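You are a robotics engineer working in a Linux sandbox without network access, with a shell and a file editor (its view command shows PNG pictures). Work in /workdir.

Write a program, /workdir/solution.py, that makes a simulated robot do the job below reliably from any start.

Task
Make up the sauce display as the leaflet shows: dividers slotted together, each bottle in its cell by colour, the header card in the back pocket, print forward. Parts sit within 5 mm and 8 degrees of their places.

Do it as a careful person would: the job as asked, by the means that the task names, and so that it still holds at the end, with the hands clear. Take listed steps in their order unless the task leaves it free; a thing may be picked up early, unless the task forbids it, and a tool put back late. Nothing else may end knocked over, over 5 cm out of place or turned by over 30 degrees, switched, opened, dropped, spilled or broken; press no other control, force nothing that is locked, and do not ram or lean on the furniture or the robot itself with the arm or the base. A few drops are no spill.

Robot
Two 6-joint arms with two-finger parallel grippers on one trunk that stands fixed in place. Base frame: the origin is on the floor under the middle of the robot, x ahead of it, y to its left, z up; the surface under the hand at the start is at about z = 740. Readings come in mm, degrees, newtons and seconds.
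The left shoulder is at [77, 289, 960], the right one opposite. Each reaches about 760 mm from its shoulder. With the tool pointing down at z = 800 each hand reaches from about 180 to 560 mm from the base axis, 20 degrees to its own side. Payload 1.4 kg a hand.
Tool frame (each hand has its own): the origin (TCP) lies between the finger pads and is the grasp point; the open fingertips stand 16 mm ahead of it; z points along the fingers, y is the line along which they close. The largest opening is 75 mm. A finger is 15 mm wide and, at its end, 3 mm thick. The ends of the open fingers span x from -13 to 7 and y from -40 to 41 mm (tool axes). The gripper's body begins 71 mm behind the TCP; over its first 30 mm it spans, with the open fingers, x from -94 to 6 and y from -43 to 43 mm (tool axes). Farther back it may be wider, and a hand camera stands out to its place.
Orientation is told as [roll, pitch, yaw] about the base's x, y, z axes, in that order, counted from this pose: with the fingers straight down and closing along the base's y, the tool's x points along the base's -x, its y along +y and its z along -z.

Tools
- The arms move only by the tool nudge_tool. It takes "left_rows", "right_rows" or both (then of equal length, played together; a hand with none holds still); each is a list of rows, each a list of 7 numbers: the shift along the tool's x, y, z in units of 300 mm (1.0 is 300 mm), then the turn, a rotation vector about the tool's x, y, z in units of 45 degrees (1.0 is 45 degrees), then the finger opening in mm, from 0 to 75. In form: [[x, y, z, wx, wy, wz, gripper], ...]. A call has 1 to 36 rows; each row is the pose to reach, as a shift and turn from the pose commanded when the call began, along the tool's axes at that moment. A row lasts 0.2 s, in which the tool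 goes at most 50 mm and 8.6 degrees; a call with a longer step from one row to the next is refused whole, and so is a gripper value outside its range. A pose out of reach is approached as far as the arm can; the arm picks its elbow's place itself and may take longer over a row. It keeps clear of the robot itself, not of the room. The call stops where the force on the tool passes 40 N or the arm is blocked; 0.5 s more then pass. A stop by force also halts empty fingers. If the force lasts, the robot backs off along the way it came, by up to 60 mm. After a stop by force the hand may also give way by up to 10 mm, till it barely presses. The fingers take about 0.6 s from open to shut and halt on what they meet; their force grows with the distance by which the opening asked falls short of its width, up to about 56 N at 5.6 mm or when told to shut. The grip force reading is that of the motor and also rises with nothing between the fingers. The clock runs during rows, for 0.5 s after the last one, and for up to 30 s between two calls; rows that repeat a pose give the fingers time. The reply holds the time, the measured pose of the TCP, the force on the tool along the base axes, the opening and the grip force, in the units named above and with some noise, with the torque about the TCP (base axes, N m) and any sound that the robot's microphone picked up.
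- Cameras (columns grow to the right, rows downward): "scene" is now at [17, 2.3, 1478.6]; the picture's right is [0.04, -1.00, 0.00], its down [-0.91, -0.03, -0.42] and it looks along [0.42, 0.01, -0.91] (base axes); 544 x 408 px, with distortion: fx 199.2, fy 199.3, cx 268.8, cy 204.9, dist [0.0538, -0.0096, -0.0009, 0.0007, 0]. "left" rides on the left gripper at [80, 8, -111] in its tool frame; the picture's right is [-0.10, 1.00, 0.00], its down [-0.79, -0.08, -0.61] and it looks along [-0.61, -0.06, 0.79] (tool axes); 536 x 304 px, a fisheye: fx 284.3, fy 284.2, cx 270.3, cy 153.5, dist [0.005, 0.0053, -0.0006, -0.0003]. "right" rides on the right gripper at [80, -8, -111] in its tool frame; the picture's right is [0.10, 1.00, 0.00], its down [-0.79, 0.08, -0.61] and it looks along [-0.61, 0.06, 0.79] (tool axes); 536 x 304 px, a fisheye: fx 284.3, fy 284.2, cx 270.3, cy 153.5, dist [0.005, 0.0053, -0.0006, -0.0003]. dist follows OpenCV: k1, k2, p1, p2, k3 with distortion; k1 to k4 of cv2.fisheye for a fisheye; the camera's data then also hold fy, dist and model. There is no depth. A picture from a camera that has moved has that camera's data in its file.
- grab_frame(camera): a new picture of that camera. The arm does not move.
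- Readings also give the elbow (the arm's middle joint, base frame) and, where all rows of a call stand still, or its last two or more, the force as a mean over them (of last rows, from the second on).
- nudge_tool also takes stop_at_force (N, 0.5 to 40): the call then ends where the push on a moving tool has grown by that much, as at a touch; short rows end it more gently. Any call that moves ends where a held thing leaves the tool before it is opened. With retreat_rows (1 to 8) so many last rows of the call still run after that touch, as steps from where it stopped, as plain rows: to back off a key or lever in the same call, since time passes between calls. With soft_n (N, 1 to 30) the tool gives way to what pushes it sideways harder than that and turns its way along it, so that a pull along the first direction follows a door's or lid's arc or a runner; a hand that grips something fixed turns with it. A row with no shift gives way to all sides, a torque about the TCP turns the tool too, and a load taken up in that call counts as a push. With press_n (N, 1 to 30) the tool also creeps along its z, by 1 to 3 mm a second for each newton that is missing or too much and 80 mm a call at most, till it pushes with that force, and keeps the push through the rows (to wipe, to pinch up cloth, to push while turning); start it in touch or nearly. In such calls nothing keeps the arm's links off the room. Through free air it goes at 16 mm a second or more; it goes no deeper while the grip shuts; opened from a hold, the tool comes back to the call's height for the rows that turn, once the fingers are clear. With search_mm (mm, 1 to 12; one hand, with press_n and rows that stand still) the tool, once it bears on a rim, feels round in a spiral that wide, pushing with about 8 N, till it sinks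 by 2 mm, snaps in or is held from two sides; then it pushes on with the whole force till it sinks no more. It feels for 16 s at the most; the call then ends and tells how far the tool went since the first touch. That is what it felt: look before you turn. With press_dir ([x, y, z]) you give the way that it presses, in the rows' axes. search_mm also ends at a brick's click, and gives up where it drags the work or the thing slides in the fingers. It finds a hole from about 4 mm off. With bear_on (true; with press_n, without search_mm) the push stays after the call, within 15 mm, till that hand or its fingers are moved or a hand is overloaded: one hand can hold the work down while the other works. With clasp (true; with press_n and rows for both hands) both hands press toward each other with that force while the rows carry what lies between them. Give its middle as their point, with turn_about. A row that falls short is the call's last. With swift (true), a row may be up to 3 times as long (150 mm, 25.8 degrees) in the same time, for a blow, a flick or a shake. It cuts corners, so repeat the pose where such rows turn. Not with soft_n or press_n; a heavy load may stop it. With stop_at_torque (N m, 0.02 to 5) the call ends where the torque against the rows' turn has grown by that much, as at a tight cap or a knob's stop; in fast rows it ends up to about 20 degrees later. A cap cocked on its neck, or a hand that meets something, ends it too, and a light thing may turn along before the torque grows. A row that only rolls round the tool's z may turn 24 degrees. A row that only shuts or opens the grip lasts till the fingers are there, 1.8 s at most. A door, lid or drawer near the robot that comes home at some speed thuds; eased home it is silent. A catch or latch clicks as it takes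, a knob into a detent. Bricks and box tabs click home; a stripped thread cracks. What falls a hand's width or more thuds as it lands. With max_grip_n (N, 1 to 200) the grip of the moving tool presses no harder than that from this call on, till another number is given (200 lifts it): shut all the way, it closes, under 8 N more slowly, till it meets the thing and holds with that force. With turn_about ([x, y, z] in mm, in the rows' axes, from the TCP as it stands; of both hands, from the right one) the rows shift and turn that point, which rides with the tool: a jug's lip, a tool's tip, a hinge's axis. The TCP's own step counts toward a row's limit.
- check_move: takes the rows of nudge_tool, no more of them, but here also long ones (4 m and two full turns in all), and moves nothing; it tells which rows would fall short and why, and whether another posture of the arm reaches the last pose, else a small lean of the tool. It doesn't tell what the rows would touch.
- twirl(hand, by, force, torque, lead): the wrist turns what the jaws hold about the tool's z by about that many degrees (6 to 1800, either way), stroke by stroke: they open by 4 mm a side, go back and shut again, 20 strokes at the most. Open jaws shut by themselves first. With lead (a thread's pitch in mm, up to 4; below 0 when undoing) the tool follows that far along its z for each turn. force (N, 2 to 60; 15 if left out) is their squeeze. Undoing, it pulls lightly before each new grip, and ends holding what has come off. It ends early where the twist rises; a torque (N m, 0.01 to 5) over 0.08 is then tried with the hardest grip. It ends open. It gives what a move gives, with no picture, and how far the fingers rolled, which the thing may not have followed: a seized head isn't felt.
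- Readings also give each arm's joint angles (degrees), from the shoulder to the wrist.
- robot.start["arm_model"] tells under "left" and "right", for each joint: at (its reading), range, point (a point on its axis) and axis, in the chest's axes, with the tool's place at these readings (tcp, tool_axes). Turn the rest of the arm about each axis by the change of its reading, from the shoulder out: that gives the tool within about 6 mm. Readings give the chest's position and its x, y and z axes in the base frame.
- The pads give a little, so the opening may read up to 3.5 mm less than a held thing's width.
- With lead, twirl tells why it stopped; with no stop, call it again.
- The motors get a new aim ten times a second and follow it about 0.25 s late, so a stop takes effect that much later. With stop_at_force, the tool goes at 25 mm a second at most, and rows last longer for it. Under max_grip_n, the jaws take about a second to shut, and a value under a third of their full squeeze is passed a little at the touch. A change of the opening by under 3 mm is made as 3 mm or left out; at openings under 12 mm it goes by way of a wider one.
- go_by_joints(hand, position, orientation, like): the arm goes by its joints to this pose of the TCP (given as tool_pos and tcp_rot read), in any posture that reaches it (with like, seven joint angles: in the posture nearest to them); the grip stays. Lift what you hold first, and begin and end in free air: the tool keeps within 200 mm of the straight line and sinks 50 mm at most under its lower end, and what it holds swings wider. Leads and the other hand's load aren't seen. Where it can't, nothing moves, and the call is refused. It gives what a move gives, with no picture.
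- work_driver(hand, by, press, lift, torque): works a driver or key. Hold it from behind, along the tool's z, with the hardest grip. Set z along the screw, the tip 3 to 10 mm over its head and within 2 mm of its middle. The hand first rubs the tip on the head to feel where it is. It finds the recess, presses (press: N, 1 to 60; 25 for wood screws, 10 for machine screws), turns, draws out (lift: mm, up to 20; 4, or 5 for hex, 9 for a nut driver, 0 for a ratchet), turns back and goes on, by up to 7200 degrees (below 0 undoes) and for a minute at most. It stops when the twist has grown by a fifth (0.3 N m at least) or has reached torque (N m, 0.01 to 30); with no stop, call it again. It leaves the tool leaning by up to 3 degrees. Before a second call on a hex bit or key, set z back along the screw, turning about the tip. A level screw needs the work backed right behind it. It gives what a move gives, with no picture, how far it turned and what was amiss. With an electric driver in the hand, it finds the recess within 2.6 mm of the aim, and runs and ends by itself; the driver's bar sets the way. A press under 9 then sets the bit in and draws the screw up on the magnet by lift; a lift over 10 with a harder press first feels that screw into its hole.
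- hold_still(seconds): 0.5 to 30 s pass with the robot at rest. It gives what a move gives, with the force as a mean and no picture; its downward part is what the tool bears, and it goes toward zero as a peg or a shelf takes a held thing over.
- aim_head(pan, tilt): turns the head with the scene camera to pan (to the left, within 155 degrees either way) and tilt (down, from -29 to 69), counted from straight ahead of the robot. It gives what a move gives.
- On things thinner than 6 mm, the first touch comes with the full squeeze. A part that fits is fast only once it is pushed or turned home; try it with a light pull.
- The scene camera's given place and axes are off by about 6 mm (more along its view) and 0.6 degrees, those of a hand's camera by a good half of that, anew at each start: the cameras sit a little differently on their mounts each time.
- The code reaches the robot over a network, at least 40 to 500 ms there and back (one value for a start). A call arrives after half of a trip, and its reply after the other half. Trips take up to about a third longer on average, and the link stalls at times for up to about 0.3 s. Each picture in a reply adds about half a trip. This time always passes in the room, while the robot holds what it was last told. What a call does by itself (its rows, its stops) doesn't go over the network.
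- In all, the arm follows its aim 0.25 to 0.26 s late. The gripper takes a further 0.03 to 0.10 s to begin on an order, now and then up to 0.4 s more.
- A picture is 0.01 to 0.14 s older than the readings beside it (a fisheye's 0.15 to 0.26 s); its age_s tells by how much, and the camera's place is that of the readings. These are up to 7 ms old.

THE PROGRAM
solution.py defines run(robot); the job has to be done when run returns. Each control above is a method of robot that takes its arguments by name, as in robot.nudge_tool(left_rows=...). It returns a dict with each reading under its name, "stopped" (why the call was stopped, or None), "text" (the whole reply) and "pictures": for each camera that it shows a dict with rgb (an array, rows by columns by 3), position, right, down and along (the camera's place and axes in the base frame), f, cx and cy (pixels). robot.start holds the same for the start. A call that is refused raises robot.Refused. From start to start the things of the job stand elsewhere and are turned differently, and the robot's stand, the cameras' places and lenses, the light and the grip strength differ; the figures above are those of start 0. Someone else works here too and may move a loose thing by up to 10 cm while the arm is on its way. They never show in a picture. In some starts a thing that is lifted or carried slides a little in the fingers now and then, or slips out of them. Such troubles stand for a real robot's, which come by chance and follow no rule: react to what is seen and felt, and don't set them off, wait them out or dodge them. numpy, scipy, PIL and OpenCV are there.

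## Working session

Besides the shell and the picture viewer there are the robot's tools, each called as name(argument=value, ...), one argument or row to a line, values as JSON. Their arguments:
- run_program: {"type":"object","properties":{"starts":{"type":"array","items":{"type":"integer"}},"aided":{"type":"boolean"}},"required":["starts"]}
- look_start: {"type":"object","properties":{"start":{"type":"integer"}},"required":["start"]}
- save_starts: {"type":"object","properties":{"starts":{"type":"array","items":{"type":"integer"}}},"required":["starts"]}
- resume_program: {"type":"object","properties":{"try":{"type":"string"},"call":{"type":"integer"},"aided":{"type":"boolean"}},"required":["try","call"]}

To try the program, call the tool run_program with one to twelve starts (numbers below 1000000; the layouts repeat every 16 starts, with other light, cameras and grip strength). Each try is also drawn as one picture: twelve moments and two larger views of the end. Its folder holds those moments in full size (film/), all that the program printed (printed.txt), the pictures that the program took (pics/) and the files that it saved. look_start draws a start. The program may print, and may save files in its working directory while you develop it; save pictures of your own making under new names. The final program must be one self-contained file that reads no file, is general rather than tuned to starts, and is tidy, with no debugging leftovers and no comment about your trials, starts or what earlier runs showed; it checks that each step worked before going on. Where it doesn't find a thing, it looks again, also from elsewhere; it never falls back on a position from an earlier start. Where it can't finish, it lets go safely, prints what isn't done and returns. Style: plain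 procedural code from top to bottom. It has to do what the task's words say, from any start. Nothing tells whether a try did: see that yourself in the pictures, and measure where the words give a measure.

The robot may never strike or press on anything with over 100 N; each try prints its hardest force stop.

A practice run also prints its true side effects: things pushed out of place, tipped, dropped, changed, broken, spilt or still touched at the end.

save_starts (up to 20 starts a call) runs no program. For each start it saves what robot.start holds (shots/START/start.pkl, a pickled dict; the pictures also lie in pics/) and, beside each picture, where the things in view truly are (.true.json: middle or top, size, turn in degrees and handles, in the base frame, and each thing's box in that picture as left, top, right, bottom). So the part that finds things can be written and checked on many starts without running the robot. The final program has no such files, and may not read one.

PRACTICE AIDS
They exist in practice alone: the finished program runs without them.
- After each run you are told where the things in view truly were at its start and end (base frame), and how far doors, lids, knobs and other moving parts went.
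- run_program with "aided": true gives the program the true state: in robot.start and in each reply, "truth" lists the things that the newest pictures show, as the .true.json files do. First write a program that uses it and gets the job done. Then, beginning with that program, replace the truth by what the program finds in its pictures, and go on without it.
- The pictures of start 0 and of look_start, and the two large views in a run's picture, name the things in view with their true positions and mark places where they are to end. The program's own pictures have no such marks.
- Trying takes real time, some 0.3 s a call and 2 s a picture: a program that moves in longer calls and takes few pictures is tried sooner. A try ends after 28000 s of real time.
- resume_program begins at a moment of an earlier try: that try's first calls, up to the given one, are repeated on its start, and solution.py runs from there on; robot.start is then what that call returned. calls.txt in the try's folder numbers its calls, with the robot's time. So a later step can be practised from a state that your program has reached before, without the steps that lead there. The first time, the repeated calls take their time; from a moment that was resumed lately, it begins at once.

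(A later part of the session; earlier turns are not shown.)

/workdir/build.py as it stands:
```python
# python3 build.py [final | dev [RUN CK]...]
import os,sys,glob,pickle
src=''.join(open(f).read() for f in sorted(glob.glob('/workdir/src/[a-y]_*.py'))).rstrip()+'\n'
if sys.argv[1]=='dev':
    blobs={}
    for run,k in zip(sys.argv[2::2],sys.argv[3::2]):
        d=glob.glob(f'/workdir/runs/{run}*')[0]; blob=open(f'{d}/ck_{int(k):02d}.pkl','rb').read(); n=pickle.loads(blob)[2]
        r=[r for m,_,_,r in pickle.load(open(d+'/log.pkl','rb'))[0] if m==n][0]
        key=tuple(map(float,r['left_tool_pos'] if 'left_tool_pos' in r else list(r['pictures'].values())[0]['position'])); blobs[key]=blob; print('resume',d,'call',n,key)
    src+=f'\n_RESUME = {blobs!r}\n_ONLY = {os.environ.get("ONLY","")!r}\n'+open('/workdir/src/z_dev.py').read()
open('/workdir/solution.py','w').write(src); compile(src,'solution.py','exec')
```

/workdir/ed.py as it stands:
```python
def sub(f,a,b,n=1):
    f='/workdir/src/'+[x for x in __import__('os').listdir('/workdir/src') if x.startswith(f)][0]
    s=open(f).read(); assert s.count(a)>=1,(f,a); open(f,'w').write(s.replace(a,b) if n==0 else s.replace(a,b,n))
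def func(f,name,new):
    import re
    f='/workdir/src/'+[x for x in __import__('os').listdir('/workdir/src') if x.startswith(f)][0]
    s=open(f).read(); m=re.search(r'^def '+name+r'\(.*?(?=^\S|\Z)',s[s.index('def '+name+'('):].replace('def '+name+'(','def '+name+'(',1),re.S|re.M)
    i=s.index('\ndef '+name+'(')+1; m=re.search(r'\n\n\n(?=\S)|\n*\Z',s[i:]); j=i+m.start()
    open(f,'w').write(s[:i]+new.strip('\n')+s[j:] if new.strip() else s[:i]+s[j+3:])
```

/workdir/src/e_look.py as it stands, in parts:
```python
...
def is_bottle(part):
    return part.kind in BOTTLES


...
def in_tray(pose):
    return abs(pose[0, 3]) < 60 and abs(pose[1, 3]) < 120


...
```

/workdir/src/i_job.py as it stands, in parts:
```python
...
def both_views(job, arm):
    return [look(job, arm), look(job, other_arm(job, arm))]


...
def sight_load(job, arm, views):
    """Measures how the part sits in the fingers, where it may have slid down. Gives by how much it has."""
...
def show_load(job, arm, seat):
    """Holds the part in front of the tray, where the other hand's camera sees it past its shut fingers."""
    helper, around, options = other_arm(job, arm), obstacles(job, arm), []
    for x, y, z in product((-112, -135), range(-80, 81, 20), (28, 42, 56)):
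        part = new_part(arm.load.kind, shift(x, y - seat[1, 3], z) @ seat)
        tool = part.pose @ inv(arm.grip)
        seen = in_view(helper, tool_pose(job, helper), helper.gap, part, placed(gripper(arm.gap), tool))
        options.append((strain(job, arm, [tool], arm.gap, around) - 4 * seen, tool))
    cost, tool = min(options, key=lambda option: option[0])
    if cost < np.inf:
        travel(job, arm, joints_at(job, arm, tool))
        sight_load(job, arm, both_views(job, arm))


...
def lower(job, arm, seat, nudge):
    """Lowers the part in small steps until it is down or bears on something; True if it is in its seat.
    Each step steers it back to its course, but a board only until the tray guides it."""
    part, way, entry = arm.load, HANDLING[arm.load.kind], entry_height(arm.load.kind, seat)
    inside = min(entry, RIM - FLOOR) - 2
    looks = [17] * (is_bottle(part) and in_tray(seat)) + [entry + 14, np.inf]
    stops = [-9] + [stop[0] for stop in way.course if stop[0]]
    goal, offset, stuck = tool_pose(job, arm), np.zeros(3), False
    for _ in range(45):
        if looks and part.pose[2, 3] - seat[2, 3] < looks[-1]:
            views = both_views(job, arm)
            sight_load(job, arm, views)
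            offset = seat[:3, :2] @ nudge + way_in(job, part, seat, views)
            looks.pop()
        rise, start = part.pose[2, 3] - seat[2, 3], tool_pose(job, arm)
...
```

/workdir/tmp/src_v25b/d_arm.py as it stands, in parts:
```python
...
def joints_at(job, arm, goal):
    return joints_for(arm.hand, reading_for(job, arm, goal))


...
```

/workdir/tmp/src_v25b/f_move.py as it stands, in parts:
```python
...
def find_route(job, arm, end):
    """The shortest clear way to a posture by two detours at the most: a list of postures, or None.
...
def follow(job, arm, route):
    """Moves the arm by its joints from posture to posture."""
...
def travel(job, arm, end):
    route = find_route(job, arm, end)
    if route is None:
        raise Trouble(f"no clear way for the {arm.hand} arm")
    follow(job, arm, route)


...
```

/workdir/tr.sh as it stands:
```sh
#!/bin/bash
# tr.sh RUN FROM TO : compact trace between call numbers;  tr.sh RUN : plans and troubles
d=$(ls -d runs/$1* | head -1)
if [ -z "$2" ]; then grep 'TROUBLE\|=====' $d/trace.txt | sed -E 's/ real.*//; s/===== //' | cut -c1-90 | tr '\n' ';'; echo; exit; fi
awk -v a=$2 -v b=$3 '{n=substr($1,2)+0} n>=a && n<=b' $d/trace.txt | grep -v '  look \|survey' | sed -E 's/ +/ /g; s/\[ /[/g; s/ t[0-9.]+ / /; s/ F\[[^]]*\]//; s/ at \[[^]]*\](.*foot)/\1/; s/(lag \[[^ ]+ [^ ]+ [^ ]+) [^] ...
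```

run_program(
  starts=[134,136,137,140,141,142,143,144,145,146,147,148],
  aided=true,
)

```text
start 134: the program ran to its end; ended at 450 s after 275 calls; force stops 0; side effects: show bottle5 is still touched; picture: runs/029_start134/film.png
truly, at the start (base frame, mm): long divider middle [435.0, 0.0, 780.0], turned -90.0 degrees; short divider middle [660.0, 250.0, 780.0], turned 0.0 degrees; short divider middle [660.0, 195.0, 780.0], turned 0.0 degrees; short divider middle [660.0, -195.0, 780.0], turned 0.0 degrees; short divider middle [660.0, -250.0, 780.0], turned 0.0 degrees; header card middle [690.0, 0.0, 838.0], turned -90.0 degrees; red sauce bottle middle [394.0, 303.0, 796.0], turned 53.0 degrees; red sauce bottle middle [533.0, 164.0, 796.0], turned -80.0 degrees; green sauce bottle middle [467.0, 169.0, 796.0], turned -64.0 degrees; green sauce bottle middle [534.0, 402.0, 796.0], turned -70.0 degrees; yellow sauce bottle middle [393.0, -307.0, 796.0], turned 13.0 degrees; yellow sauce bottle middle [523.0, 241.0, 796.0], turned -94.0 degrees; green sauce bottle middle [530.0, -181.0, 796.0], turned -136.0 degrees; green sauce bottle middle [522.0, -366.0, 796.0], turned -136.0 degrees; red sauce bottle middle [418.0, -226.0, 796.0], turned -121.0 degrees; red sauce bottle middle [517.0, -302.0, 796.0], turned 90.0 degrees
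truly, at the end (base frame, mm): long divider middle [566.0, -1.0, 784.0], turned -90.0 degrees; short divider middle [566.0, 22.0, 784.0], turned 0.0 degrees; short divider middle [566.0, 70.0, 784.0], turned 0.0 degrees; short divider middle [566.0, -24.0, 784.0], turned 0.0 degrees; short divider middle [566.0, -73.0, 784.0], turned 0.0 degrees; header card middle [690.0, 0.0, 838.0], turned -90.0 degrees; red sauce bottle middle [394.0, 303.0, 796.0], turned 53.0 degrees; red sauce bottle middle [533.0, 164.0, 796.0], turned -80.0 degrees; green sauce bottle middle [467.0, 169.0, 796.0], turned -64.0 degrees; green sauce bottle middle [534.0, 402.0, 796.0], turned -70.0 degrees; yellow sauce bottle middle [393.0, -307.0, 796.0], turned 13.0 degrees; yellow sauce bottle middle [583.0, 6.0, 891.0], turned -64.0 degrees; green sauce bottle middle [530.0, -181.0, 796.0], turned -136.0 degrees; green sauce bottle middle [522.0, -366.0, 796.0], turned -136.0 degrees; red sauce bottle middle [418.0, -226.0, 796.0], turned -121.0 degrees; red sauce bottle middle [517.0, -302.0, 796.0], turned 90.0 degrees
at)) + [entry + 14, np.inf]
            ~~~~~^~~~~~~~~~~~~~~~~~~~~~~~~~~~~~~~~~~~~
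TypeError: can't multiply sequence by non-int of type 'numpy.bool'

start 136: the program ran to its end; ended at 144 s after 81 calls; force stops 0; side effects: show long is still touched; show bottle8 is still touched; picture: runs/029_start136/film.png
truly, at the start (base frame, mm): long divider middle [385.0, 150.0, 780.0], turned -90.0 degrees; short divider middle [610.0, 400.0, 780.0], turned 0.0 degrees; short divider middle [610.0, 345.0, 780.0], turned 0.0 degrees; short divider middle [610.0, -45.0, 780.0], turned 0.0 degrees; short divider middle [610.0, -100.0, 780.0], turned 0.0 degrees; header card middle [640.0, 150.0, 838.0], turned -90.0 degrees; red sauce bottle middle [457.0, 403.0, 796.0], turned 33.0 degrees; red sauce bottle middle [522.0, 357.0, 796.0], turned -2.0 degrees; green sauce bottle middle [452.0, 324.0, 796.0], turned 87.0 degrees; green sauce bottle middle [362.0, 508.0, 796.0], turned 126.0 degrees; yellow sauce bottle middle [361.0, -152.0, 796.0], turned 150.0 degrees; yellow sauce bottle middle [630.0, 498.0, 796.0], turned -121.0 degrees; green sauce bottle middle [498.0, -44.0, 796.0], turned -87.0 degrees; green sauce bottle middle [581.0, -256.0, 796.0], turned 121.0 degrees; red sauce bottle middle [341.0, 59.0, 796.0], turned 158.0 degrees; red sauce bottle middle [381.0, -57.0, 796.0], turned -62.0 degrees
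truly, at the end (base frame, mm): long divider middle [516.0, 149.0, 784.0], turned -90.0 degrees; short divider middle [610.0, 400.0, 780.0], turned 0.0 degrees; short divider middle [610.0, 345.0, 780.0], turned 0.0 degrees; short divider middle [610.0, -45.0, 780.0], turned 0.0 degrees; short divider middle [610.0, -100.0, 780.0], turned 0.0 degrees; header card middle [640.0, 150.0, 838.0], turned -90.0 degrees; red sauce bottle middle [457.0, 403.0, 796.0], turned 33.0 degrees; red sauce bottle middle [522.0, 357.0, 796.0], turned -2.0 degrees; green sauce bottle middle [452.0, 324.0, 796.0], turned 87.0 degrees; yellow sauce bottle middle [361.0, -152.0, 796.0], turned 150.0 degrees; green sauce bottle middle [498.0, -44.0, 796.0], turned -87.0 degrees; green sauce bottle middle [581.0, -256.0, 796.0], turned 121.0 degrees; red sauce bottle middle [431.0, -289.0, 834.0], turned 98.0 degrees; red sauce bottle middle [381.0, -57.0, 796.0], turned -62.0 degrees; display tray middle [519.0, 149.0, 778.0], turned -90.0 degrees; sauce display leaflet middle [811.0, 532.0, 873.0], turned -98.0 degrees
at)) + [entry + 14, np.inf]
            ~~~~~^~~~~~~~~~~~~~~~~~~~~~~~~~~~~~~~~~~~~
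TypeError: can't multiply sequence by non-int of type 'numpy.bool'

start 137: the program ran to its end; ended at 339 s after 217 calls; force stops 0; side effects: show bottle5 is still touched; picture: runs/029_start137/film.png
truly, at the start (base frame, mm): long divider middle [385.0, -50.0, 780.0], turned -90.0 degrees; short divider middle [610.0, 200.0, 780.0], turned 0.0 degrees; short divider middle [610.0, 145.0, 780.0], turned 0.0 degrees; short divider middle [610.0, -245.0, 780.0], turned 0.0 degrees; short divider middle [610.0, -300.0, 780.0], turned 0.0 degrees; header card middle [640.0, -50.0, 838.0], turned -90.0 degrees; red sauce bottle middle [447.0, 126.0, 796.0], turned -101.0 degrees; red sauce bottle middle [521.0, 143.0, 796.0], turned 114.0 degrees; green sauce bottle middle [351.0, 147.0, 796.0], turned 131.0 degrees; green sauce bottle middle [406.0, 244.0, 796.0], turned 118.0 degrees; yellow sauce bottle middle [456.0, -406.0, 796.0], turned 62.0 degrees; yellow sauce bottle middle [548.0, 239.0, 796.0], turned -91.0 degrees; green sauce bottle middle [485.0, -256.0, 796.0], turned -57.0 degrees; green sauce bottle middle [591.0, -354.0, 796.0], turned -120.0 degrees; red sauce bottle middle [395.0, -239.0, 796.0], turned -179.0 degrees; red sauce bottle middle [421.0, -327.0, 796.0], turned -104.0 degrees
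truly, at the end (base frame, mm): long divider middle [515.0, -49.0, 784.0], turned -90.0 degrees; short divider middle [610.0, 200.0, 780.0], turned 0.0 degrees; short divider middle [515.0, 21.0, 784.0], turned 0.0 degrees; short divider middle [515.0, -120.0, 784.0], turned 0.0 degrees; short divider middle [610.0, -300.0, 780.0], turned 0.0 degrees; header card middle [640.0, -50.0, 838.0], turned -90.0 degrees; red sauce bottle middle [447.0, 126.0, 796.0], turned -101.0 degrees; red sauce bottle middle [521.0, 143.0, 796.0], turned 114.0 degrees; green sauce bottle middle [351.0, 147.0, 796.0], turned 131.0 degrees; green sauce bottle middle [406.0, 244.0, 796.0], turned 118.0 degrees; yellow sauce bottle middle [456.0, -406.0, 796.0], turned 62.0 degrees; yellow sauce bottle middle [471.0, 385.0, 827.0], turned -32.0 degrees; green sauce bottle middle [485.0, -256.0, 796.0], turned -57.0 degrees; green sauce bottle middle [591.0, -354.0, 796.0], turned -120.0 degrees; red sauce bottle middle [395.0, -239.0, 796.0], turned -179.0 degrees; red sauce bottle middle [421.0, -327.0, 796.0], turned -104.0 degrees
short divider: no clear way for the left arm
at)) + [entry + 14, np.inf]
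            ~~~~~^~~~~~~~~~~~~~~~~~~~~~~~~~~~~~~~~~~~~
TypeError: can't multiply sequence by non-int of type 'numpy.bool'

start 140: the program ran to its end; ended at 492 s after 282 calls; force stops 0; side effects: show bottle4 is still touched; picture: runs/029_start140/film.png
truly, at the start (base frame, mm): long divider middle [335.0, 0.0, 780.0], turned -90.0 degrees; short divider middle [560.0, 250.0, 780.0], turned 0.0 degrees; short divider middle [560.0, 195.0, 780.0], turned 0.0 degrees; short divider middle [560.0, -195.0, 780.0], turned 0.0 degrees; short divider middle [560.0, -250.0, 780.0], turned 0.0 degrees; header card middle [590.0, 0.0, 838.0], turned -90.0 degrees; red sauce bottle middle [336.0, 303.0, 796.0], turned 122.0 degrees; red sauce bottle middle [476.0, 177.0, 796.0], turned -95.0 degrees; green sauce bottle middle [376.0, 130.0, 796.0], turned -168.0 degrees; green sauce bottle middle [410.0, 376.0, 796.0], turned 33.0 degrees; yellow sauce bottle middle [465.0, -341.0, 796.0], turned 121.0 degrees; yellow sauce bottle middle [424.0, 292.0, 796.0], turned -112.0 degrees; green sauce bottle middle [471.0, -183.0, 796.0], turned -66.0 degrees; green sauce bottle middle [642.0, -310.0, 796.0], turned 35.0 degrees; red sauce bottle middle [338.0, -180.0, 796.0], turned 35.0 degrees; red sauce bottle middle [398.0, -298.0, 796.0], turned -86.0 degrees
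truly, at the end (base frame, mm): long divider middle [466.0, 0.0, 784.0], turned -90.0 degrees; short divider middle [466.0, 72.0, 784.0], turned 0.0 degrees; short divider middle [466.0, 24.0, 784.0], turned 0.0 degrees; short divider middle [466.0, -23.0, 784.0], turned 0.0 degrees; short divider middle [466.0, -71.0, 784.0], turned 0.0 degrees; header card middle [590.0, 0.0, 838.0], turned -90.0 degrees; red sauce bottle middle [336.0, 303.0, 796.0], turned 122.0 degrees; red sauce bottle middle [476.0, 177.0, 796.0], turned -95.0 degrees; green sauce bottle middle [376.0, 130.0, 796.0], turned -168.0 degrees; green sauce bottle middle [410.0, 376.0, 796.0], turned 33.0 degrees; yellow sauce bottle middle [487.0, -4.0, 885.0], turned -164.0 degrees; yellow sauce bottle middle [424.0, 292.0, 796.0], turned -112.0 degrees; green sauce bottle middle [471.0, -183.0, 796.0], turned -66.0 degrees; green sauce bottle middle [642.0, -310.0, 796.0], turned 35.0 degrees; red sauce bottle middle [338.0, -180.0, 796.0], turned 35.0 degrees; red sauce bottle middle [398.0, -298.0, 796.0], turned -86.0 degrees
at)) + [entry + 14, np.inf]
            ~~~~~^~~~~~~~~~~~~~~~~~~~~~~~~~~~~~~~~~~~~
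TypeError: can't multiply sequence by non-int of type 'numpy.bool'

start 141: the program ran to its end; ended at 462 s after 281 calls; force stops 0; side effects: show bottle5 is still touched; picture: runs/029_start141/film.png
truly, at the start (base frame, mm): long divider middle [385.0, 0.0, 780.0], turned -90.0 degrees; short divider middle [610.0, 250.0, 780.0], turned 0.0 degrees; short divider middle [610.0, 195.0, 780.0], turned 0.0 degrees; short divider middle [610.0, -195.0, 780.0], turned 0.0 degrees; short divider middle [610.0, -250.0, 780.0], turned 0.0 degrees; header card middle [640.0, 0.0, 838.0], turned -90.0 degrees; red sauce bottle middle [408.0, 270.0, 796.0], turned -163.0 degrees; red sauce bottle middle [520.0, 235.0, 796.0], turned -122.0 degrees; green sauce bottle middle [374.0, 199.0, 796.0], turned -141.0 degrees; green sauce bottle middle [422.0, 362.0, 796.0], turned -101.0 degrees; yellow sauce bottle middle [384.0, -320.0, 796.0], turned -159.0 degrees; yellow sauce bottle middle [589.0, 333.0, 796.0], turned -117.0 degrees; green sauce bottle middle [485.0, -171.0, 796.0], turned -85.0 degrees; green sauce bottle middle [491.0, -406.0, 796.0], turned 13.0 degrees; red sauce bottle middle [355.0, -159.0, 796.0], turned -31.0 degrees; red sauce bottle middle [374.0, -241.0, 796.0], turned 52.0 degrees
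truly, at the end (base frame, mm): long divider middle [516.0, 1.0, 784.0], turned -90.0 degrees; short divider middle [516.0, 25.0, 784.0], turned 0.0 degrees; short divider middle [516.0, 71.0, 784.0], turned 0.0 degrees; short divider middle [516.0, -23.0, 784.0], turned 0.0 degrees; short divider middle [516.0, -71.0, 784.0], turned 0.0 degrees; header card middle [640.0, 0.0, 838.0], turned -90.0 degrees; red sauce bottle middle [408.0, 270.0, 796.0], turned -163.0 degrees; red sauce bottle middle [520.0, 235.0, 796.0], turned -122.0 degrees; green sauce bottle middle [374.0, 199.0, 796.0], turned -141.0 degrees; green sauce bottle middle [422.0, 362.0, 796.0], turned -101.0 degrees; yellow sauce bottle middle [384.0, -320.0, 796.0], turned -159.0 degrees; yellow sauce bottle middle [535.0, 2.0, 888.0], turned -117.0 degrees; green sauce bottle middle [485.0, -171.0, 796.0], turned -85.0 degrees; green sauce bottle middle [491.0, -406.0, 796.0], turned 13.0 degrees; red sauce bottle middle [355.0, -159.0, 796.0], turned -31.0 degrees; red sauce bottle middle [374.0, -241.0, 796.0], turned 52.0 degrees
at)) + [entry + 14, np.inf]
            ~~~~~^~~~~~~~~~~~~~~~~~~~~~~~~~~~~~~~~~~~~
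TypeError: can't multiply sequence by non-int of type 'numpy.bool'

start 142: the program ran to its end; ended at 358 s after 205 calls; force stops 0; side effects: show bottle1 is still touched; picture: runs/029_start142/film.png
truly, at the start (base frame, mm): long divider middle [435.0, -50.0, 780.0], turned -90.0 degrees; short divider middle [660.0, 200.0, 780.0], turned 0.0 degrees; short divider middle [660.0, 145.0, 780.0], turned 0.0 degrees; short divider middle [660.0, -245.0, 780.0], turned 0.0 degrees; short divider middle [660.0, -300.0, 780.0], turned 0.0 degrees; header card middle [690.0, -50.0, 838.0], turned -90.0 degrees; red sauce bottle middle [429.0, 293.0, 796.0], turned 71.0 degrees; red sauce bottle middle [520.0, 144.0, 796.0], turned -109.0 degrees; green sauce bottle middle [420.0, 175.0, 796.0], turned -178.0 degrees; green sauce bottle middle [502.0, 337.0, 796.0], turned -56.0 degrees; yellow sauce bottle middle [389.0, -361.0, 796.0], turned 92.0 degrees; yellow sauce bottle middle [696.0, 275.0, 796.0], turned 74.0 degrees; green sauce bottle middle [528.0, -246.0, 796.0], turned 159.0 degrees; green sauce bottle middle [540.0, -408.0, 796.0], turned -94.0 degrees; red sauce bottle middle [410.0, -224.0, 796.0], turned -112.0 degrees; red sauce bottle middle [531.0, -326.0, 796.0], turned 102.0 degrees
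truly, at the end (base frame, mm): long divider middle [566.0, -49.0, 784.0], turned -90.0 degrees; short divider middle [566.0, 23.0, 784.0], turned 0.0 degrees; short divider middle [660.0, 145.0, 780.0], turned 0.0 degrees; short divider middle [660.0, -245.0, 780.0], turned 0.0 degrees; short divider middle [566.0, -119.0, 784.0], turned 0.0 degrees; header card middle [690.0, -50.0, 838.0], turned -90.0 degrees; red sauce bottle middle [429.0, 293.0, 796.0], turned 71.0 degrees; red sauce bottle middle [599.0, 388.0, 828.0], turned -79.0 degrees; green sauce bottle middle [420.0, 175.0, 796.0], turned -178.0 degrees; green sauce bottle middle [502.0, 337.0, 796.0], turned -56.0 degrees; yellow sauce bottle middle [389.0, -361.0, 796.0], turned 92.0 degrees; yellow sauce bottle middle [696.0, 275.0, 796.0], turned 74.0 degrees; green sauce bottle middle [528.0, -246.0, 796.0], turned 159.0 degrees; green sauce bottle middle [540.0, -408.0, 796.0], turned -94.0 degrees; red sauce bottle middle [410.0, -224.0, 796.0], turned -112.0 degrees; red sauce bottle middle [531.0, -326.0, 796.0], turned 102.0 degrees
short divider: a move ended early: stopped in row 5 (left hand): the held thing left the tool; the commanded pose is now the measured one
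at)) + [entry + 14, np.inf]
            ~~~~~^~~~~~~~~~~~~~~~~~~~~~~~~~~~~~~~~~~~~
TypeError: can't multiply sequence by non-int of type 'numpy.bool'

start 143: the program ran to its end; ended at 497 s after 287 calls; force stops 0; side effects: show bottle5 is still touched; picture: runs/029_start143/film.png
truly, at the start (base frame, mm): long divider middle [335.0, 100.0, 780.0], turned -90.0 degrees; short divider middle [560.0, 350.0, 780.0], turned 0.0 degrees; short divider middle [560.0, 295.0, 780.0], turned 0.0 degrees; short divider middle [560.0, -95.0, 780.0], turned 0.0 degrees; short divider middle [560.0, -150.0, 780.0], turned 0.0 degrees; header card middle [590.0, 100.0, 838.0], turned -90.0 degrees; red sauce bottle middle [320.0, 343.0, 796.0], turned 96.0 degrees; red sauce bottle middle [465.0, 311.0, 796.0], turned -103.0 degrees; green sauce bottle middle [367.0, 257.0, 796.0], turned 14.0 degrees; green sauce bottle middle [387.0, 347.0, 796.0], turned 59.0 degrees; yellow sauce bottle middle [328.0, -167.0, 796.0], turned -100.0 degrees; yellow sauce bottle middle [340.0, 419.0, 796.0], turned 135.0 degrees; green sauce bottle middle [430.0, -73.0, 796.0], turned -69.0 degrees; green sauce bottle middle [568.0, -236.0, 796.0], turned -85.0 degrees; red sauce bottle middle [338.0, -99.0, 796.0], turned -114.0 degrees; red sauce bottle middle [474.0, -146.0, 796.0], turned -83.0 degrees
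truly, at the end (base frame, mm): long divider middle [465.0, 99.0, 784.0], turned -90.0 degrees; short divider middle [465.0, 122.0, 784.0], turned 0.0 degrees; short divider middle [465.0, 170.0, 784.0], turned 0.0 degrees; short divider middle [465.0, 28.0, 784.0], turned 0.0 degrees; short divider middle [464.0, 74.0, 784.0], turned 0.0 degrees; header card middle [590.0, 100.0, 838.0], turned -90.0 degrees; red sauce bottle middle [320.0, 343.0, 796.0], turned 96.0 degrees; red sauce bottle middle [465.0, 311.0, 796.0], turned -103.0 degrees; green sauce bottle middle [367.0, 257.0, 796.0], turned 14.0 degrees; green sauce bottle middle [387.0, 347.0, 796.0], turned 59.0 degrees; yellow sauce bottle middle [328.0, -167.0, 796.0], turned -100.0 degrees; yellow sauce bottle middle [485.0, 105.0, 898.0], turned 15.0 degrees; green sauce bottle middle [430.0, -73.0, 796.0], turned -69.0 degrees; green sauce bottle middle [568.0, -236.0, 796.0], turned -85.0 degrees; red sauce bottle middle [338.0, -99.0, 796.0], turned -114.0 degrees; red sauce bottle middle [474.0, -146.0, 796.0], turned -83.0 degrees
at)) + [entry + 14, np.inf]
            ~~~~~^~~~~~~~~~~~~~~~~~~~~~~~~~~~~~~~~~~~~
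TypeError: can't multiply sequence by non-int of type 'numpy.bool'

start 144: the program ran to its end; ended at 435 s after 277 calls; force stops 0; side effects: show bottle5 is still touched; picture: runs/029_start144/film.png
truly, at the start (base frame, mm): long divider middle [335.0, 0.0, 780.0], turned -90.0 degrees; short divider middle [560.0, 250.0, 780.0], turned 0.0 degrees; short divider middle [560.0, 195.0, 780.0], turned 0.0 degrees; short divider middle [560.0, -195.0, 780.0], turned 0.0 degrees; short divider middle [560.0, -250.0, 780.0], turned 0.0 degrees; header card middle [590.0, 0.0, 838.0], turned -90.0 degrees; red sauce bottle middle [296.0, 321.0, 796.0], turned 138.0 degrees; red sauce bottle middle [453.0, 165.0, 796.0], turned -80.0 degrees; green sauce bottle middle [330.0, 227.0, 796.0], turned 64.0 degrees; green sauce bottle middle [504.0, 392.0, 796.0], turned -19.0 degrees; yellow sauce bottle middle [360.0, -342.0, 796.0], turned 110.0 degrees; yellow sauce bottle middle [468.0, 279.0, 796.0], turned -118.0 degrees; green sauce bottle middle [454.0, -191.0, 796.0], turned -95.0 degrees; green sauce bottle middle [568.0, -394.0, 796.0], turned -22.0 degrees; red sauce bottle middle [358.0, -215.0, 796.0], turned -60.0 degrees; red sauce bottle middle [444.0, -329.0, 796.0], turned 129.0 degrees
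truly, at the end (base frame, mm): long divider middle [466.0, -1.0, 784.0], turned -90.0 degrees; short divider middle [466.0, 23.0, 784.0], turned 0.0 degrees; short divider middle [466.0, 70.0, 784.0], turned 0.0 degrees; short divider middle [466.0, -24.0, 784.0], turned 0.0 degrees; short divider middle [466.0, -72.0, 784.0], turned 0.0 degrees; header card middle [590.0, 0.0, 838.0], turned -90.0 degrees; red sauce bottle middle [296.0, 321.0, 796.0], turned 138.0 degrees; red sauce bottle middle [453.0, 165.0, 796.0], turned -80.0 degrees; green sauce bottle middle [330.0, 227.0, 796.0], turned 64.0 degrees; green sauce bottle middle [504.0, 392.0, 796.0], turned -19.0 degrees; yellow sauce bottle middle [360.0, -342.0, 796.0], turned 110.0 degrees; yellow sauce bottle middle [485.0, 4.0, 895.0], turned -118.0 degrees; green sauce bottle middle [454.0, -191.0, 796.0], turned -95.0 degrees; green sauce bottle middle [568.0, -394.0, 796.0], turned -22.0 degrees; red sauce bottle middle [358.0, -215.0, 796.0], turned -60.0 degrees; red sauce bottle middle [444.0, -329.0, 796.0], turned 129.0 degrees
at)) + [entry + 14, np.inf]
            ~~~~~^~~~~~~~~~~~~~~~~~~~~~~~~~~~~~~~~~~~~
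TypeError: can't multiply sequence by non-int of type 'numpy.bool'

start 145: the program ran to its end; ended at 305 s after 184 calls; force stops 0; side effects: show bottle6 is still touched; picture: runs/029_start145/film.png
truly, at the start (base frame, mm): long divider middle [385.0, 100.0, 780.0], turned -90.0 degrees; short divider middle [610.0, 350.0, 780.0], turned 0.0 degrees; short divider middle [610.0, 295.0, 780.0], turned 0.0 degrees; short divider middle [610.0, -95.0, 780.0], turned 0.0 degrees; short divider middle [610.0, -150.0, 780.0], turned 0.0 degrees; header card middle [640.0, 100.0, 838.0], turned -90.0 degrees; red sauce bottle middle [474.0, 349.0, 796.0], turned -64.0 degrees; red sauce bottle middle [506.0, 264.0, 796.0], turned 14.0 degrees; green sauce bottle middle [364.0, 318.0, 796.0], turned 65.0 degrees; green sauce bottle middle [355.0, 393.0, 796.0], turned 178.0 degrees; yellow sauce bottle middle [399.0, -196.0, 796.0], turned 3.0 degrees; yellow sauce bottle middle [626.0, 415.0, 796.0], turned 153.0 degrees; green sauce bottle middle [442.0, -79.0, 796.0], turned 85.0 degrees; green sauce bottle middle [603.0, -233.0, 796.0], turned -145.0 degrees; red sauce bottle middle [349.0, -85.0, 796.0], turned -168.0 degrees; red sauce bottle middle [517.0, -102.0, 796.0], turned -72.0 degrees
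truly, at the end (base frame, mm): long divider middle [516.0, 100.0, 784.0], turned -90.0 degrees; short divider middle [610.0, 350.0, 780.0], turned 0.0 degrees; short divider middle [516.0, 171.0, 784.0], turned 0.0 degrees; short divider middle [610.0, -95.0, 780.0], turned 0.0 degrees; short divider middle [516.0, 28.0, 784.0], turned 0.0 degrees; header card middle [640.0, 100.0, 838.0], turned -90.0 degrees; red sauce bottle middle [474.0, 349.0, 796.0], turned -64.0 degrees; red sauce bottle middle [506.0, 264.0, 796.0], turned 14.0 degrees; green sauce bottle middle [364.0, 318.0, 796.0], turned 65.0 degrees; green sauce bottle middle [355.0, 393.0, 796.0], turned 178.0 degrees; yellow sauce bottle middle [399.0, -196.0, 796.0], turned 3.0 degrees; yellow sauce bottle middle [626.0, 415.0, 796.0], turned 153.0 degrees; green sauce bottle middle [472.0, -339.0, 831.0], turned 85.0 degrees; green sauce bottle middle [603.0, -233.0, 796.0], turned -145.0 degrees; red sauce bottle middle [349.0, -85.0, 796.0], turned -168.0 degrees; red sauce bottle middle [517.0, -102.0, 796.0], turned -72.0 degrees
at)) + [entry + 14, np.inf]
            ~~~~~^~~~~~~~~~~~~~~~~~~~~~~~~~~~~~~~~~~~~
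TypeError: can't multiply sequence by non-int of type 'numpy.bool'

start 146: the program ran to its end; ended at 152 s after 84 calls; force stops 0; side effects: show long is still touched; show bottle8 is still touched; picture: runs/029_start146/film.png
truly, at the start (base frame, mm): long divider middle [385.0, 50.0, 780.0], turned -90.0 degrees; short divider middle [610.0, 300.0, 780.0], turned 0.0 degrees; short divider middle [610.0, 245.0, 780.0], turned 0.0 degrees; short divider middle [610.0, -145.0, 780.0], turned 0.0 degrees; short divider middle [610.0, -200.0, 780.0], turned 0.0 degrees; header card middle [640.0, 50.0, 838.0], turned -90.0 degrees; red sauce bottle middle [383.0, 371.0, 796.0], turned -83.0 degrees; red sauce bottle middle [468.0, 256.0, 796.0], turned 14.0 degrees; green sauce bottle middle [360.0, 282.0, 796.0], turned -66.0 degrees; green sauce bottle middle [577.0, 353.0, 796.0], turned 152.0 degrees; yellow sauce bottle middle [365.0, -228.0, 796.0], turned -146.0 degrees; yellow sauce bottle middle [479.0, 370.0, 796.0], turned -160.0 degrees; green sauce bottle middle [466.0, -124.0, 796.0], turned -155.0 degrees; green sauce bottle middle [521.0, -388.0, 796.0], turned -145.0 degrees; red sauce bottle middle [475.0, -205.0, 796.0], turned -94.0 degrees; red sauce bottle middle [450.0, -297.0, 796.0], turned 116.0 degrees
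truly, at the end (base frame, mm): long divider middle [516.0, 48.0, 784.0], turned -90.0 degrees; short divider middle [610.0, 300.0, 780.0], turned 0.0 degrees; short divider middle [610.0, 245.0, 780.0], turned 0.0 degrees; short divider middle [610.0, -145.0, 780.0], turned 0.0 degrees; short divider middle [610.0, -200.0, 780.0], turned 0.0 degrees; header card middle [640.0, 50.0, 838.0], turned -90.0 degrees; red sauce bottle middle [468.0, 256.0, 796.0], turned 14.0 degrees; green sauce bottle middle [360.0, 282.0, 796.0], turned -66.0 degrees; yellow sauce bottle middle [365.0, -228.0, 796.0], turned -146.0 degrees; green sauce bottle middle [466.0, -124.0, 796.0], turned -155.0 degrees; green sauce bottle middle [521.0, -388.0, 796.0], turned -145.0 degrees; red sauce bottle middle [394.0, -387.0, 833.0], turned 176.0 degrees; red sauce bottle middle [450.0, -297.0, 796.0], turned 116.0 degrees; display tray middle [519.0, 49.0, 778.0], turned -90.0 degrees; sauce display leaflet middle [860.0, 341.0, 873.0], turned -84.0 degrees
at)) + [entry + 14, np.inf]
            ~~~~~^~~~~~~~~~~~~~~~~~~~~~~~~~~~~~~~~~~~~
TypeError: can't multiply sequence by non-int of type 'numpy.bool'

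start 147: the program ran to its end; ended at 514 s after 279 calls; force stops 0; side effects: show bottle5 is still touched; picture: runs/029_start147/film.png
truly, at the start (base frame, mm): long divider middle [385.0, 100.0, 780.0], turned -90.0 degrees; short divider middle [610.0, 350.0, 780.0], turned 0.0 degrees; short divider middle [610.0, 295.0, 780.0], turned 0.0 degrees; short divider middle [610.0, -95.0, 780.0], turned 0.0 degrees; short divider middle [610.0, -150.0, 780.0], turned 0.0 degrees; header card middle [640.0, 100.0, 838.0], turned -90.0 degrees; red sauce bottle middle [358.0, 383.0, 796.0], turned -121.0 degrees; red sauce bottle middle [487.0, 266.0, 796.0], turned -109.0 degrees; green sauce bottle middle [404.0, 256.0, 796.0], turned 77.0 degrees; green sauce bottle middle [459.0, 457.0, 796.0], turned -17.0 degrees; yellow sauce bottle middle [381.0, -260.0, 796.0], turned 24.0 degrees; yellow sauce bottle middle [501.0, 379.0, 796.0], turned -45.0 degrees; green sauce bottle middle [500.0, -79.0, 796.0], turned 88.0 degrees; green sauce bottle middle [479.0, -307.0, 796.0], turned 4.0 degrees; red sauce bottle middle [390.0, -120.0, 796.0], turned -98.0 degrees; red sauce bottle middle [534.0, -205.0, 796.0], turned -21.0 degrees
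truly, at the end (base frame, mm): long divider middle [515.0, 100.0, 784.0], turned -90.0 degrees; short divider middle [516.0, 123.0, 784.0], turned 0.0 degrees; short divider middle [516.0, 170.0, 784.0], turned 0.0 degrees; short divider middle [516.0, 29.0, 784.0], turned 0.0 degrees; short divider middle [516.0, 75.0, 784.0], turned 0.0 degrees; header card middle [640.0, 100.0, 838.0], turned -90.0 degrees; red sauce bottle middle [358.0, 383.0, 796.0], turned -121.0 degrees; red sauce bottle middle [487.0, 266.0, 796.0], turned -109.0 degrees; green sauce bottle middle [404.0, 256.0, 796.0], turned 77.0 degrees; green sauce bottle middle [459.0, 457.0, 796.0], turned -17.0 degrees; yellow sauce bottle middle [381.0, -260.0, 796.0], turned 24.0 degrees; yellow sauce bottle middle [537.0, 107.0, 893.0], turned -89.0 degrees; green sauce bottle middle [500.0, -79.0, 796.0], turned 88.0 degrees; green sauce bottle middle [479.0, -307.0, 796.0], turned 4.0 degrees; red sauce bottle middle [390.0, -120.0, 796.0], turned -98.0 degrees; red sauce bottle middle [534.0, -205.0, 796.0], turned -21.0 degrees
at)) + [entry + 14, np.inf]
            ~~~~~^~~~~~~~~~~~~~~~~~~~~~~~~~~~~~~~~~~~~
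TypeError: can't multiply sequence by non-int of type 'numpy.bool'

start 148: the program ran to its end; ended at 293 s after 186 calls; force stops 0; side effects: show bottle4 is still touched; picture: runs/029_start148/film.png
truly, at the start (base frame, mm): long divider middle [335.0, 150.0, 780.0], turned -90.0 degrees; short divider middle [560.0, 400.0, 780.0], turned 0.0 degrees; short divider middle [560.0, 345.0, 780.0], turned 0.0 degrees; short divider middle [560.0, -45.0, 780.0], turned 0.0 degrees; short divider middle [560.0, -100.0, 780.0], turned 0.0 degrees; header card middle [590.0, 150.0, 838.0], turned -90.0 degrees; red sauce bottle middle [390.0, 418.0, 796.0], turned -93.0 degrees; red sauce bottle middle [439.0, 335.0, 796.0], turned -42.0 degrees; green sauce bottle middle [329.0, 366.0, 796.0], turned -92.0 degrees; green sauce bottle middle [397.0, 529.0, 796.0], turned -42.0 degrees; yellow sauce bottle middle [365.0, -102.0, 796.0], turned -44.0 degrees; yellow sauce bottle middle [562.0, 467.0, 796.0], turned -84.0 degrees; green sauce bottle middle [449.0, -19.0, 796.0], turned -61.0 degrees; green sauce bottle middle [551.0, -208.0, 796.0], turned 156.0 degrees; red sauce bottle middle [350.0, -26.0, 796.0], turned 40.0 degrees; red sauce bottle middle [477.0, -173.0, 796.0], turned -80.0 degrees
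truly, at the end (base frame, mm): long divider middle [466.0, 149.0, 784.0], turned -90.0 degrees; short divider middle [560.0, 400.0, 780.0], turned 0.0 degrees; short divider middle [466.0, 220.0, 784.0], turned 0.0 degrees; short divider middle [466.0, 78.0, 784.0], turned 0.0 degrees; short divider middle [560.0, -100.0, 780.0], turned 0.0 degrees; header card middle [590.0, 150.0, 838.0], turned -90.0 degrees; red sauce bottle middle [390.0, 418.0, 796.0], turned -93.0 degrees; red sauce bottle middle [439.0, 335.0, 796.0], turned -42.0 degrees; green sauce bottle middle [329.0, 366.0, 796.0], turned -92.0 degrees; green sauce bottle middle [397.0, 529.0, 796.0], turned -42.0 degrees; yellow sauce bottle middle [381.0, -287.0, 830.0], turned -133.0 degrees; yellow sauce bottle middle [562.0, 467.0, 796.0], turned -84.0 degrees; green sauce bottle middle [449.0, -19.0, 796.0], turned -61.0 degrees; green sauce bottle middle [551.0, -208.0, 796.0], turned 156.0 degrees; red sauce bottle middle [350.0, -26.0, 796.0], turned 40.0 degrees; red sauce bottle middle [477.0, -173.0, 796.0], turned -80.0 degrees
at)) + [entry + 14, np.inf]
            ~~~~~^~~~~~~~~~~~~~~~~~~~~~~~~~~~~~~~~~~~~
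TypeError: can't multiply sequence by non-int of type 'numpy.bool'
```

```bash
cd /workdir; python3 - <<'E'
from ed import *
sub('i','''    looks = [17] * (is_bottle(part) and in_tray(seat)) + [entry + 14, np.inf]
''','''    looks = [17, entry + 14, np.inf] if is_bottle(part) and in_tray(seat) else [entry + 14, np.inf]
''')
E
./tr.sh 029_start142; ./tr.sh 029_start137; grep -h "fingers right\|mount" runs/029_start134/trace.txt | cut -c1-120
```

```text
[30] ck 1 long divider;[70] ck 2 short divider;[120] ck 3 short divider;[167] ck 4 short divider;[180] TROUBLE a move ended early: stopped in row 5 (left hand): the held thing left the to;
[30] ck 1 long divider;[70] ck 2 short divider;[81] TROUBLE no clear way for the left arm;[154] ck 3 short divider;[201] ck 4 short divider;
[19] mount [ 3.1  1.   0.9  0.   0.2 -0.2]
[21]   fingers right 75.0 [0.4 0.7 0.5 0.2 0.2 0.2] [ 7.2  0.1  4.2 -0.   0.2  0. ]
[23]   fingers right 30.4 [0.4 0.5 0.5 0.1 0.2 0.2] [ 7.1  0.1  4.1 -0.   0.2  0. ]
[25]   fingers right 55.4 [0.4 0.5 0.4 0.1 0.2 0.2] [ 7.1  0.1  4.  -0.1  0.2  0. ]
[27]   fingers right 75.0 [0.3 0.5 0.3 0.1 0.2 0.2] [ 7.1 -0.1  3.9 -0.1  0.2  0. ]
[29]   fingers right 40.0 [0.3 0.4 0.3 0.1 0.2 0.2] [ 7.1  0.   3.9 -0.1  0.2  0. ]
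[30] mount [ 7.1  0.   3.9 -0.1  0.2  0. ]
```

```bash
cd /workdir; W=150 ./tr.sh 029_start142 168 205 | head -60; echo; W=150 ./tr.sh 029_start137 70 110 | head -50
```

```text
[168] L n28 at [-364.6 582.9 283.4] lag [-1.8 -1.2 -0.4] gap 75.0 
[169] R n4 at [-30.6 -70.7 131.6] lag [1.1 0.8 6.7] gap 18.5 
[170] R n27 at [-361.4 -481.6 281.1] lag [-1.5 1.2 1.8] gap 18.5 
[171] plan red left cost 0.27 hold [0. 0. 105.] tilt 32 angle 15 skew 0 part [-45.2 194.3 -0. ] seat [40. 440. 0.]
[171] -- watch
[171] -- take
[172] L n25 at [-77.4 187.7 156.8] lag [1.6 -1.6 -0.9] gap 61.9 
[173] part red L130/0.91 foot [-45.6 194.3 -0. ] up [0. -0.] yaw 90 e [-0.6 0.2 -0. ] tilt 0 yaw -109.0
[174] L n4 at [-62.2 187.8 133.8] lag [0.9 -0. -1.] gap 61.9 
[175] part red L113/0.82 foot [-45.7 194.1 -0. ] up [-0. 0.] yaw 90 e [-0.7 0.1 -0. ] tilt 0 yaw -109.0
[176] L n4 at [-53. 193.1 117.6] lag [1.1 -0.7 -1.9] gap 61.9 
[177] L n3 at [-49.3 193.6 110.1] lag [1.8 -0.8 -2.] gap 61.9 
[178] L n3 at [-46. 194.1 103.7] lag [2.1 -0.7 -0.8] gap 61.9 
[179] L n2 at [-43.7 192.3 104.1] lag [-0.2 1.1 -1.3] gap 24.4 
[180] TROUBLE a move ended early: stopped in row 5 (left hand): the held thing left the tool; the commanded pose is now the measured one
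[183] TRUTH l[1,1,44]y-90 s[1,73,44]y0 s[95,195,40]y0 s[95,-195,40]y0 s[1,-69,44]y0 h[125,0,98]y-90 r[-136,343,56] r[-52,195,56] g[-145,225,56] g[-63,
[184] L n2 at [-40.7 191.9 132.8] lag [-0.3 0. 0.] gap 14.9 
[185] L n6 at [-42.3 192.5 167.2] lag [1.8 -0.7 5.7] gap 14.9 
[186] L n26 at [-368.2 580.8 282.4] lag [0.8 -0.7 0.4] gap 14.9 
[187] R n3 at [-361.7 -481.6 281.1] lag [-1.2 1.2 1.8] gap 18.5 
[188] -- look_round
[189] L n20 at [-43.1 320.2 159.9] lag [1.4 -1.1 0.8] gap 75.0 
[190] part red L194/0.79 foot [-52.3 193.4 -0.1] up [0. 0.1] yaw 90 e [-0.3 -1.4 -0.1] tilt 0 yaw -108.0
[190] sought red red [-52.3 193.6 55.9] [0. 0. 1.] e [-0.3 -1.4 -0.1] tilt 0 yaw -108.0
[191] L n20 at [-367.6 580.3 283.3] lag [-0.4 0.3 -0.2] gap 75.0 
[192] R n3 at [-361.7 -481.5 281.1] lag [-1.2 1.1 1.8] gap 18.5 
[193] plan red left cost 0.32 hold [0. 0. 105.] tilt 32 angle -30 skew 0 part [-52.4 194.6 -0. ] seat [40. 440. 0.]
[193] -- watch
[193] -- take
[194] L n23 at [-80.2 211.8 157.9] lag [0.2 -1.3 -2.] gap 61.9 
[195] part red L102/0.94 foot [-52.5 194.4 0. ] up [0. 0.] yaw 90 e [-0.4 -0.6 0. ] tilt 0 yaw -108.0
[196] L n4 at [-71.7 203.9 131.5] lag [3.7 -1.9 0.3] gap 61.9 
[197] part red L113/0.90 foot [-52.9 194.6 0. ] up [0. 0.] yaw 90 e [-0.9 -0.4 0. ] tilt 0 yaw -108.0
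[198] L n3 at [-58.3 198.9 117.3] lag [2.5 -2.5 -0.1] gap 61.9 
[199] L n3 at [-55.3 196. 110.4] lag [2.1 -2.3 -0.3] gap 61.9 
[200] L n3 at [-52.1 193.5 106.5] lag [1.3 -1.3 -1.9] gap 61.9 
[201] L n2 at [-51.6 193.6 105.1] lag [0.8 -1.4 -0.5] gap 24.1 
[202] L n5 at [-54.9 195.4 124.8] lag [6.2 -2.1 10.3] gap 24.1 
[204] part red L103/0.90 R0/0.00 foot [-60.4 197.7 19.7] up [2.1 -1.3] yaw 60 e [-0.3 0.4 0.7] tilt 2 yaw -109.0
[204] -- set_in
[205] L n13 lag [6.5 0.9 6.6] gap 24.1 foot [31. 439.4 32.8]
[205] -- lower
[205] Traceback (most recent call last):
[205] end real 469s

[70] part  R10/0.20 L129/0.77 foot [1.1 0.9 10.1] up [-0. -0.2] yaw 90 e [0.1 -0.2 0.1] tilt 0 yaw -90.0
[70] ===== ck 2  real 139s
[70] plan  left cost 1.84 hold [0. -30. 59.] tilt 22 angle 180 skew 0 part [95. 195. 6.] seat [0. 72. 9.5]
[70] -- take
[71] L n9 at [40.8 196.2 121.5] lag [1.2 -1.9 -1.2] gap 30.4 
[72] part  L53/0.85 foot [94.7 195.1 6. ] up [0. -0.1] yaw -180 e [-0.3 0.1 -0. ] tilt 0 yaw 0.0
[73] L n4 at [50.5 193.4 96.6] lag [2.6 -0.2 -1.4] gap 30.4 
[74] part  L45/1.00 foot [94.8 195.2 6. ] up [0. -0.2] yaw -180 e [-0.2 0.1 0. ] tilt 0 yaw 0.0
[75] L n4 at [60.2 194.5 79. ] lag [2. 0.6 -2.5] gap 30.4 
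[76] L n3 at [61.6 194.2 71. ] lag [2.9 1.5 -2.9] gap 30.4 
[77] L n3 at [66.9 195.8 65.3] lag [0.8 0.8 -3.2] gap 30.4 
[78] L n2 at [66.7 196.3 62.6] lag [1.1 0.4 -0.5] gap 2.3 
[79] L n6 at [67.2 196. 93. ] lag [2.8 0.4 6.5] gap 2.3 
[81] part  NO L2/0.50 R2/1.00 foot [94.8 195.4 35.8] up [0.6 -0.2] yaw -0 e [0.1 0.2 -1.2] tilt 1 yaw 0.0
[81] -- set_in
[81] -- show_load
[81] TROUBLE no clear way for the left arm
[84] TRUTH l[1,1,44]y-90 s[95,250,40]y0 s[95,195,71]y0 s[95,-195,40]y0 s[95,-250,40]y0 h[125,0,98]y-90 r[-68,176,56] r[6,193,56] g[-164,197,56] g[-109
[85] L n2 lag [2.7 0.4 6.2] gap 2.3 foot [94.9 195.4 36.1]
[86] R n2 lag [-0.8 -1.1 -4.9] gap 2.3 foot [1.4 1. 10. ]
[86] -- put_back
[86] -- set_in
[87] L n4 lag [0.9 -0.1 4.7] gap 2.3 foot [93.4 195.3 47.1]
[87] -- lower
[89] part  NO L11/0.91 R0/0.00 foot [93.4 195.8 46.8] up [0.5 -0.2] yaw -0 e [-0.3 -0.3 -1.2] tilt 1 yaw 0.0
[89] offset [0. 0. 0.]
[90] L n3 lag [1.4 0.2 2.4] gap 2.3 foot [94.3 194.8 43.6]
[91] L n3 lag [0.5 -0.2 -0.3] gap 2.3 foot [96. 195.6 40.9]
[92] L n4 lag [-1.2 -0.5 -3.2] gap 2.3 foot [97. 195.7 35.1]
[94] part  NO L1/0.00 R4/1.00 foot [97.6 196.3 35.6] up [-0.6 -0.3] yaw 0 e [0.3 0.2 -1.4] tilt 1 yaw 0.0
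[94] offset [0. 0. 0.]
[95] L n4 lag [-0.6 -1.1 -2.4] gap 2.3 foot [94.1 196.2 25.7]
[96] L n4 lag [-0.6 -1.2 -2.9] gap 2.3 foot [94.6 195.3 17.1]
[97] L n3 lag [-1.7 -1.1 -4.4] gap 2.3 foot [95.8 195.2 13.1]
[98] L n3 lag [-1.2 -0.6 -4.] gap 2.3 foot [95.2 194.7 7.2]
[98] -- let_go
[99] L n2 at [66.2 194.6 60.6] lag [-0.3 -0.7 -0.8] gap 18.2 
[100] L n6 at [65.2 195.3 99.3] lag [1.3 -0.9 6.2] gap 18.2 
[100] -- look_round
[101] L n8 at [83.2 318.2 185. ] lag [-0.9 0.3 5.] gap 75.0 
[102] L n4 at [81.2 318.1 157.7] lag [0.6 0.5 2.2] gap 75.0 
[103] part  L74/0.85 foot [95.3 194.8 6.9] up [0. -0.] yaw -0 e [-0.7 0.8 0.9] tilt 0 yaw 0.0
[103] plan  left cost 2.00 hold [0. -30. 59.] tilt 22 angle 0 skew 0 part [95.3 194.8 6.9] seat [0. 72. 9.5]
[103] -- take
[104] L n8 at [17.8 197.5 185.2] lag [-0.1 -0.6 1.4] gap 29.9 
[105] L n5 at [42. 193.5 125.5] lag [1.1 1.9 -4.3] gap 29.9 
[106] part  L64/0.89 foot [95.1 194.9 6.9] up [0. -0.4] yaw -0 e [-0.9 0.6 0.9] tilt 0 yaw 0.0
[107] L n4 at [51. 195. 94.5] lag [2.5 1.7 -1.5] gap 29.9 
[108] part  L38/1.00 foot [94.4 194.9 6.8] up [0. -0.4] yaw -0 e [-1.6 0.6 0.8] tilt 0 yaw 0.0
[109] L n3 at [59.5 197.1 79.1] lag [2.2 -0.6 -1.9] gap 29.9 
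```

```bash
cd /workdir; python3 - <<'E'
from ed import *
sub('i','''    cost, tool = min(options, key=lambda option: option[0])
    if cost < np.inf:
        travel(job, arm, joints_at(job, arm, tool))
        sight_load(job, arm, both_views(job, arm))
''','''    for cost, tool in sorted(options, key=lambda option: option[0])[:7:3]:
        route = find_route(job, arm, joints_at(job, arm, tool)) if cost < np.inf else None
        if route is not None:
            follow(job, arm, route)
            sight_load(job, arm, both_views(job, arm))
            return
''')
E
python3 build.py dev
```

```text
(no output)
```

run_program(
  starts=[137],
  aided=true,
)

```text
start 137: the program ran to its end; ended at 1341 s after 818 calls; force stops 0; side effects: none; picture: runs/030_start137/film.png
truly, at the start (base frame, mm): long divider middle [385.0, -50.0, 780.0], turned -90.0 degrees; short divider middle [610.0, 200.0, 780.0], turned 0.0 degrees; short divider middle [610.0, 145.0, 780.0], turned 0.0 degrees; short divider middle [610.0, -245.0, 780.0], turned 0.0 degrees; short divider middle [610.0, -300.0, 780.0], turned 0.0 degrees; header card middle [640.0, -50.0, 838.0], turned -90.0 degrees; red sauce bottle middle [447.0, 126.0, 796.0], turned -101.0 degrees; red sauce bottle middle [521.0, 143.0, 796.0], turned 114.0 degrees; green sauce bottle middle [351.0, 147.0, 796.0], turned 131.0 degrees; green sauce bottle middle [406.0, 244.0, 796.0], turned 118.0 degrees; yellow sauce bottle middle [456.0, -406.0, 796.0], turned 62.0 degrees; yellow sauce bottle middle [548.0, 239.0, 796.0], turned -91.0 degrees; green sauce bottle middle [485.0, -256.0, 796.0], turned -57.0 degrees; green sauce bottle middle [591.0, -354.0, 796.0], turned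 -120.0 degrees; red sauce bottle middle [395.0, -239.0, 796.0], turned -179.0 degrees; red sauce bottle middle [421.0, -327.0, 796.0], turned -104.0 degrees
truly, at the end (base frame, mm): long divider middle [516.0, -49.0, 784.0], turned -90.0 degrees; short divider middle [516.0, -25.0, 784.0], turned 1.0 degrees; short divider middle [515.0, 23.0, 784.0], turned -1.0 degrees; short divider middle [516.0, -120.0, 784.0], turned 0.0 degrees; short divider middle [516.0, -72.0, 784.0], turned 4.0 degrees; header card middle [567.0, -48.0, 842.0], turned -90.0 degrees; red sauce bottle middle [539.0, 44.0, 806.0], turned 169.0 degrees; red sauce bottle middle [492.0, 46.0, 806.0], turned 115.0 degrees; green sauce bottle middle [491.0, -2.0, 806.0], turned 146.0 degrees; green sauce bottle middle [541.0, -1.0, 806.0], turned 28.0 degrees; yellow sauce bottle middle [540.0, -48.0, 806.0], turned 137.0 degrees; yellow sauce bottle middle [492.0, -50.0, 806.0], turned -61.0 degrees; green sauce bottle middle [491.0, -97.0, 806.0], turned -42.0 degrees; green sauce bottle middle [541.0, -94.0, 806.0], turned -16.0 degrees; red sauce bottle middle [490.0, -144.0, 806.0], turned -180.0 degrees; red sauce bottle middle [540.0, -144.0, 806.0], turned -74.0 degrees
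```

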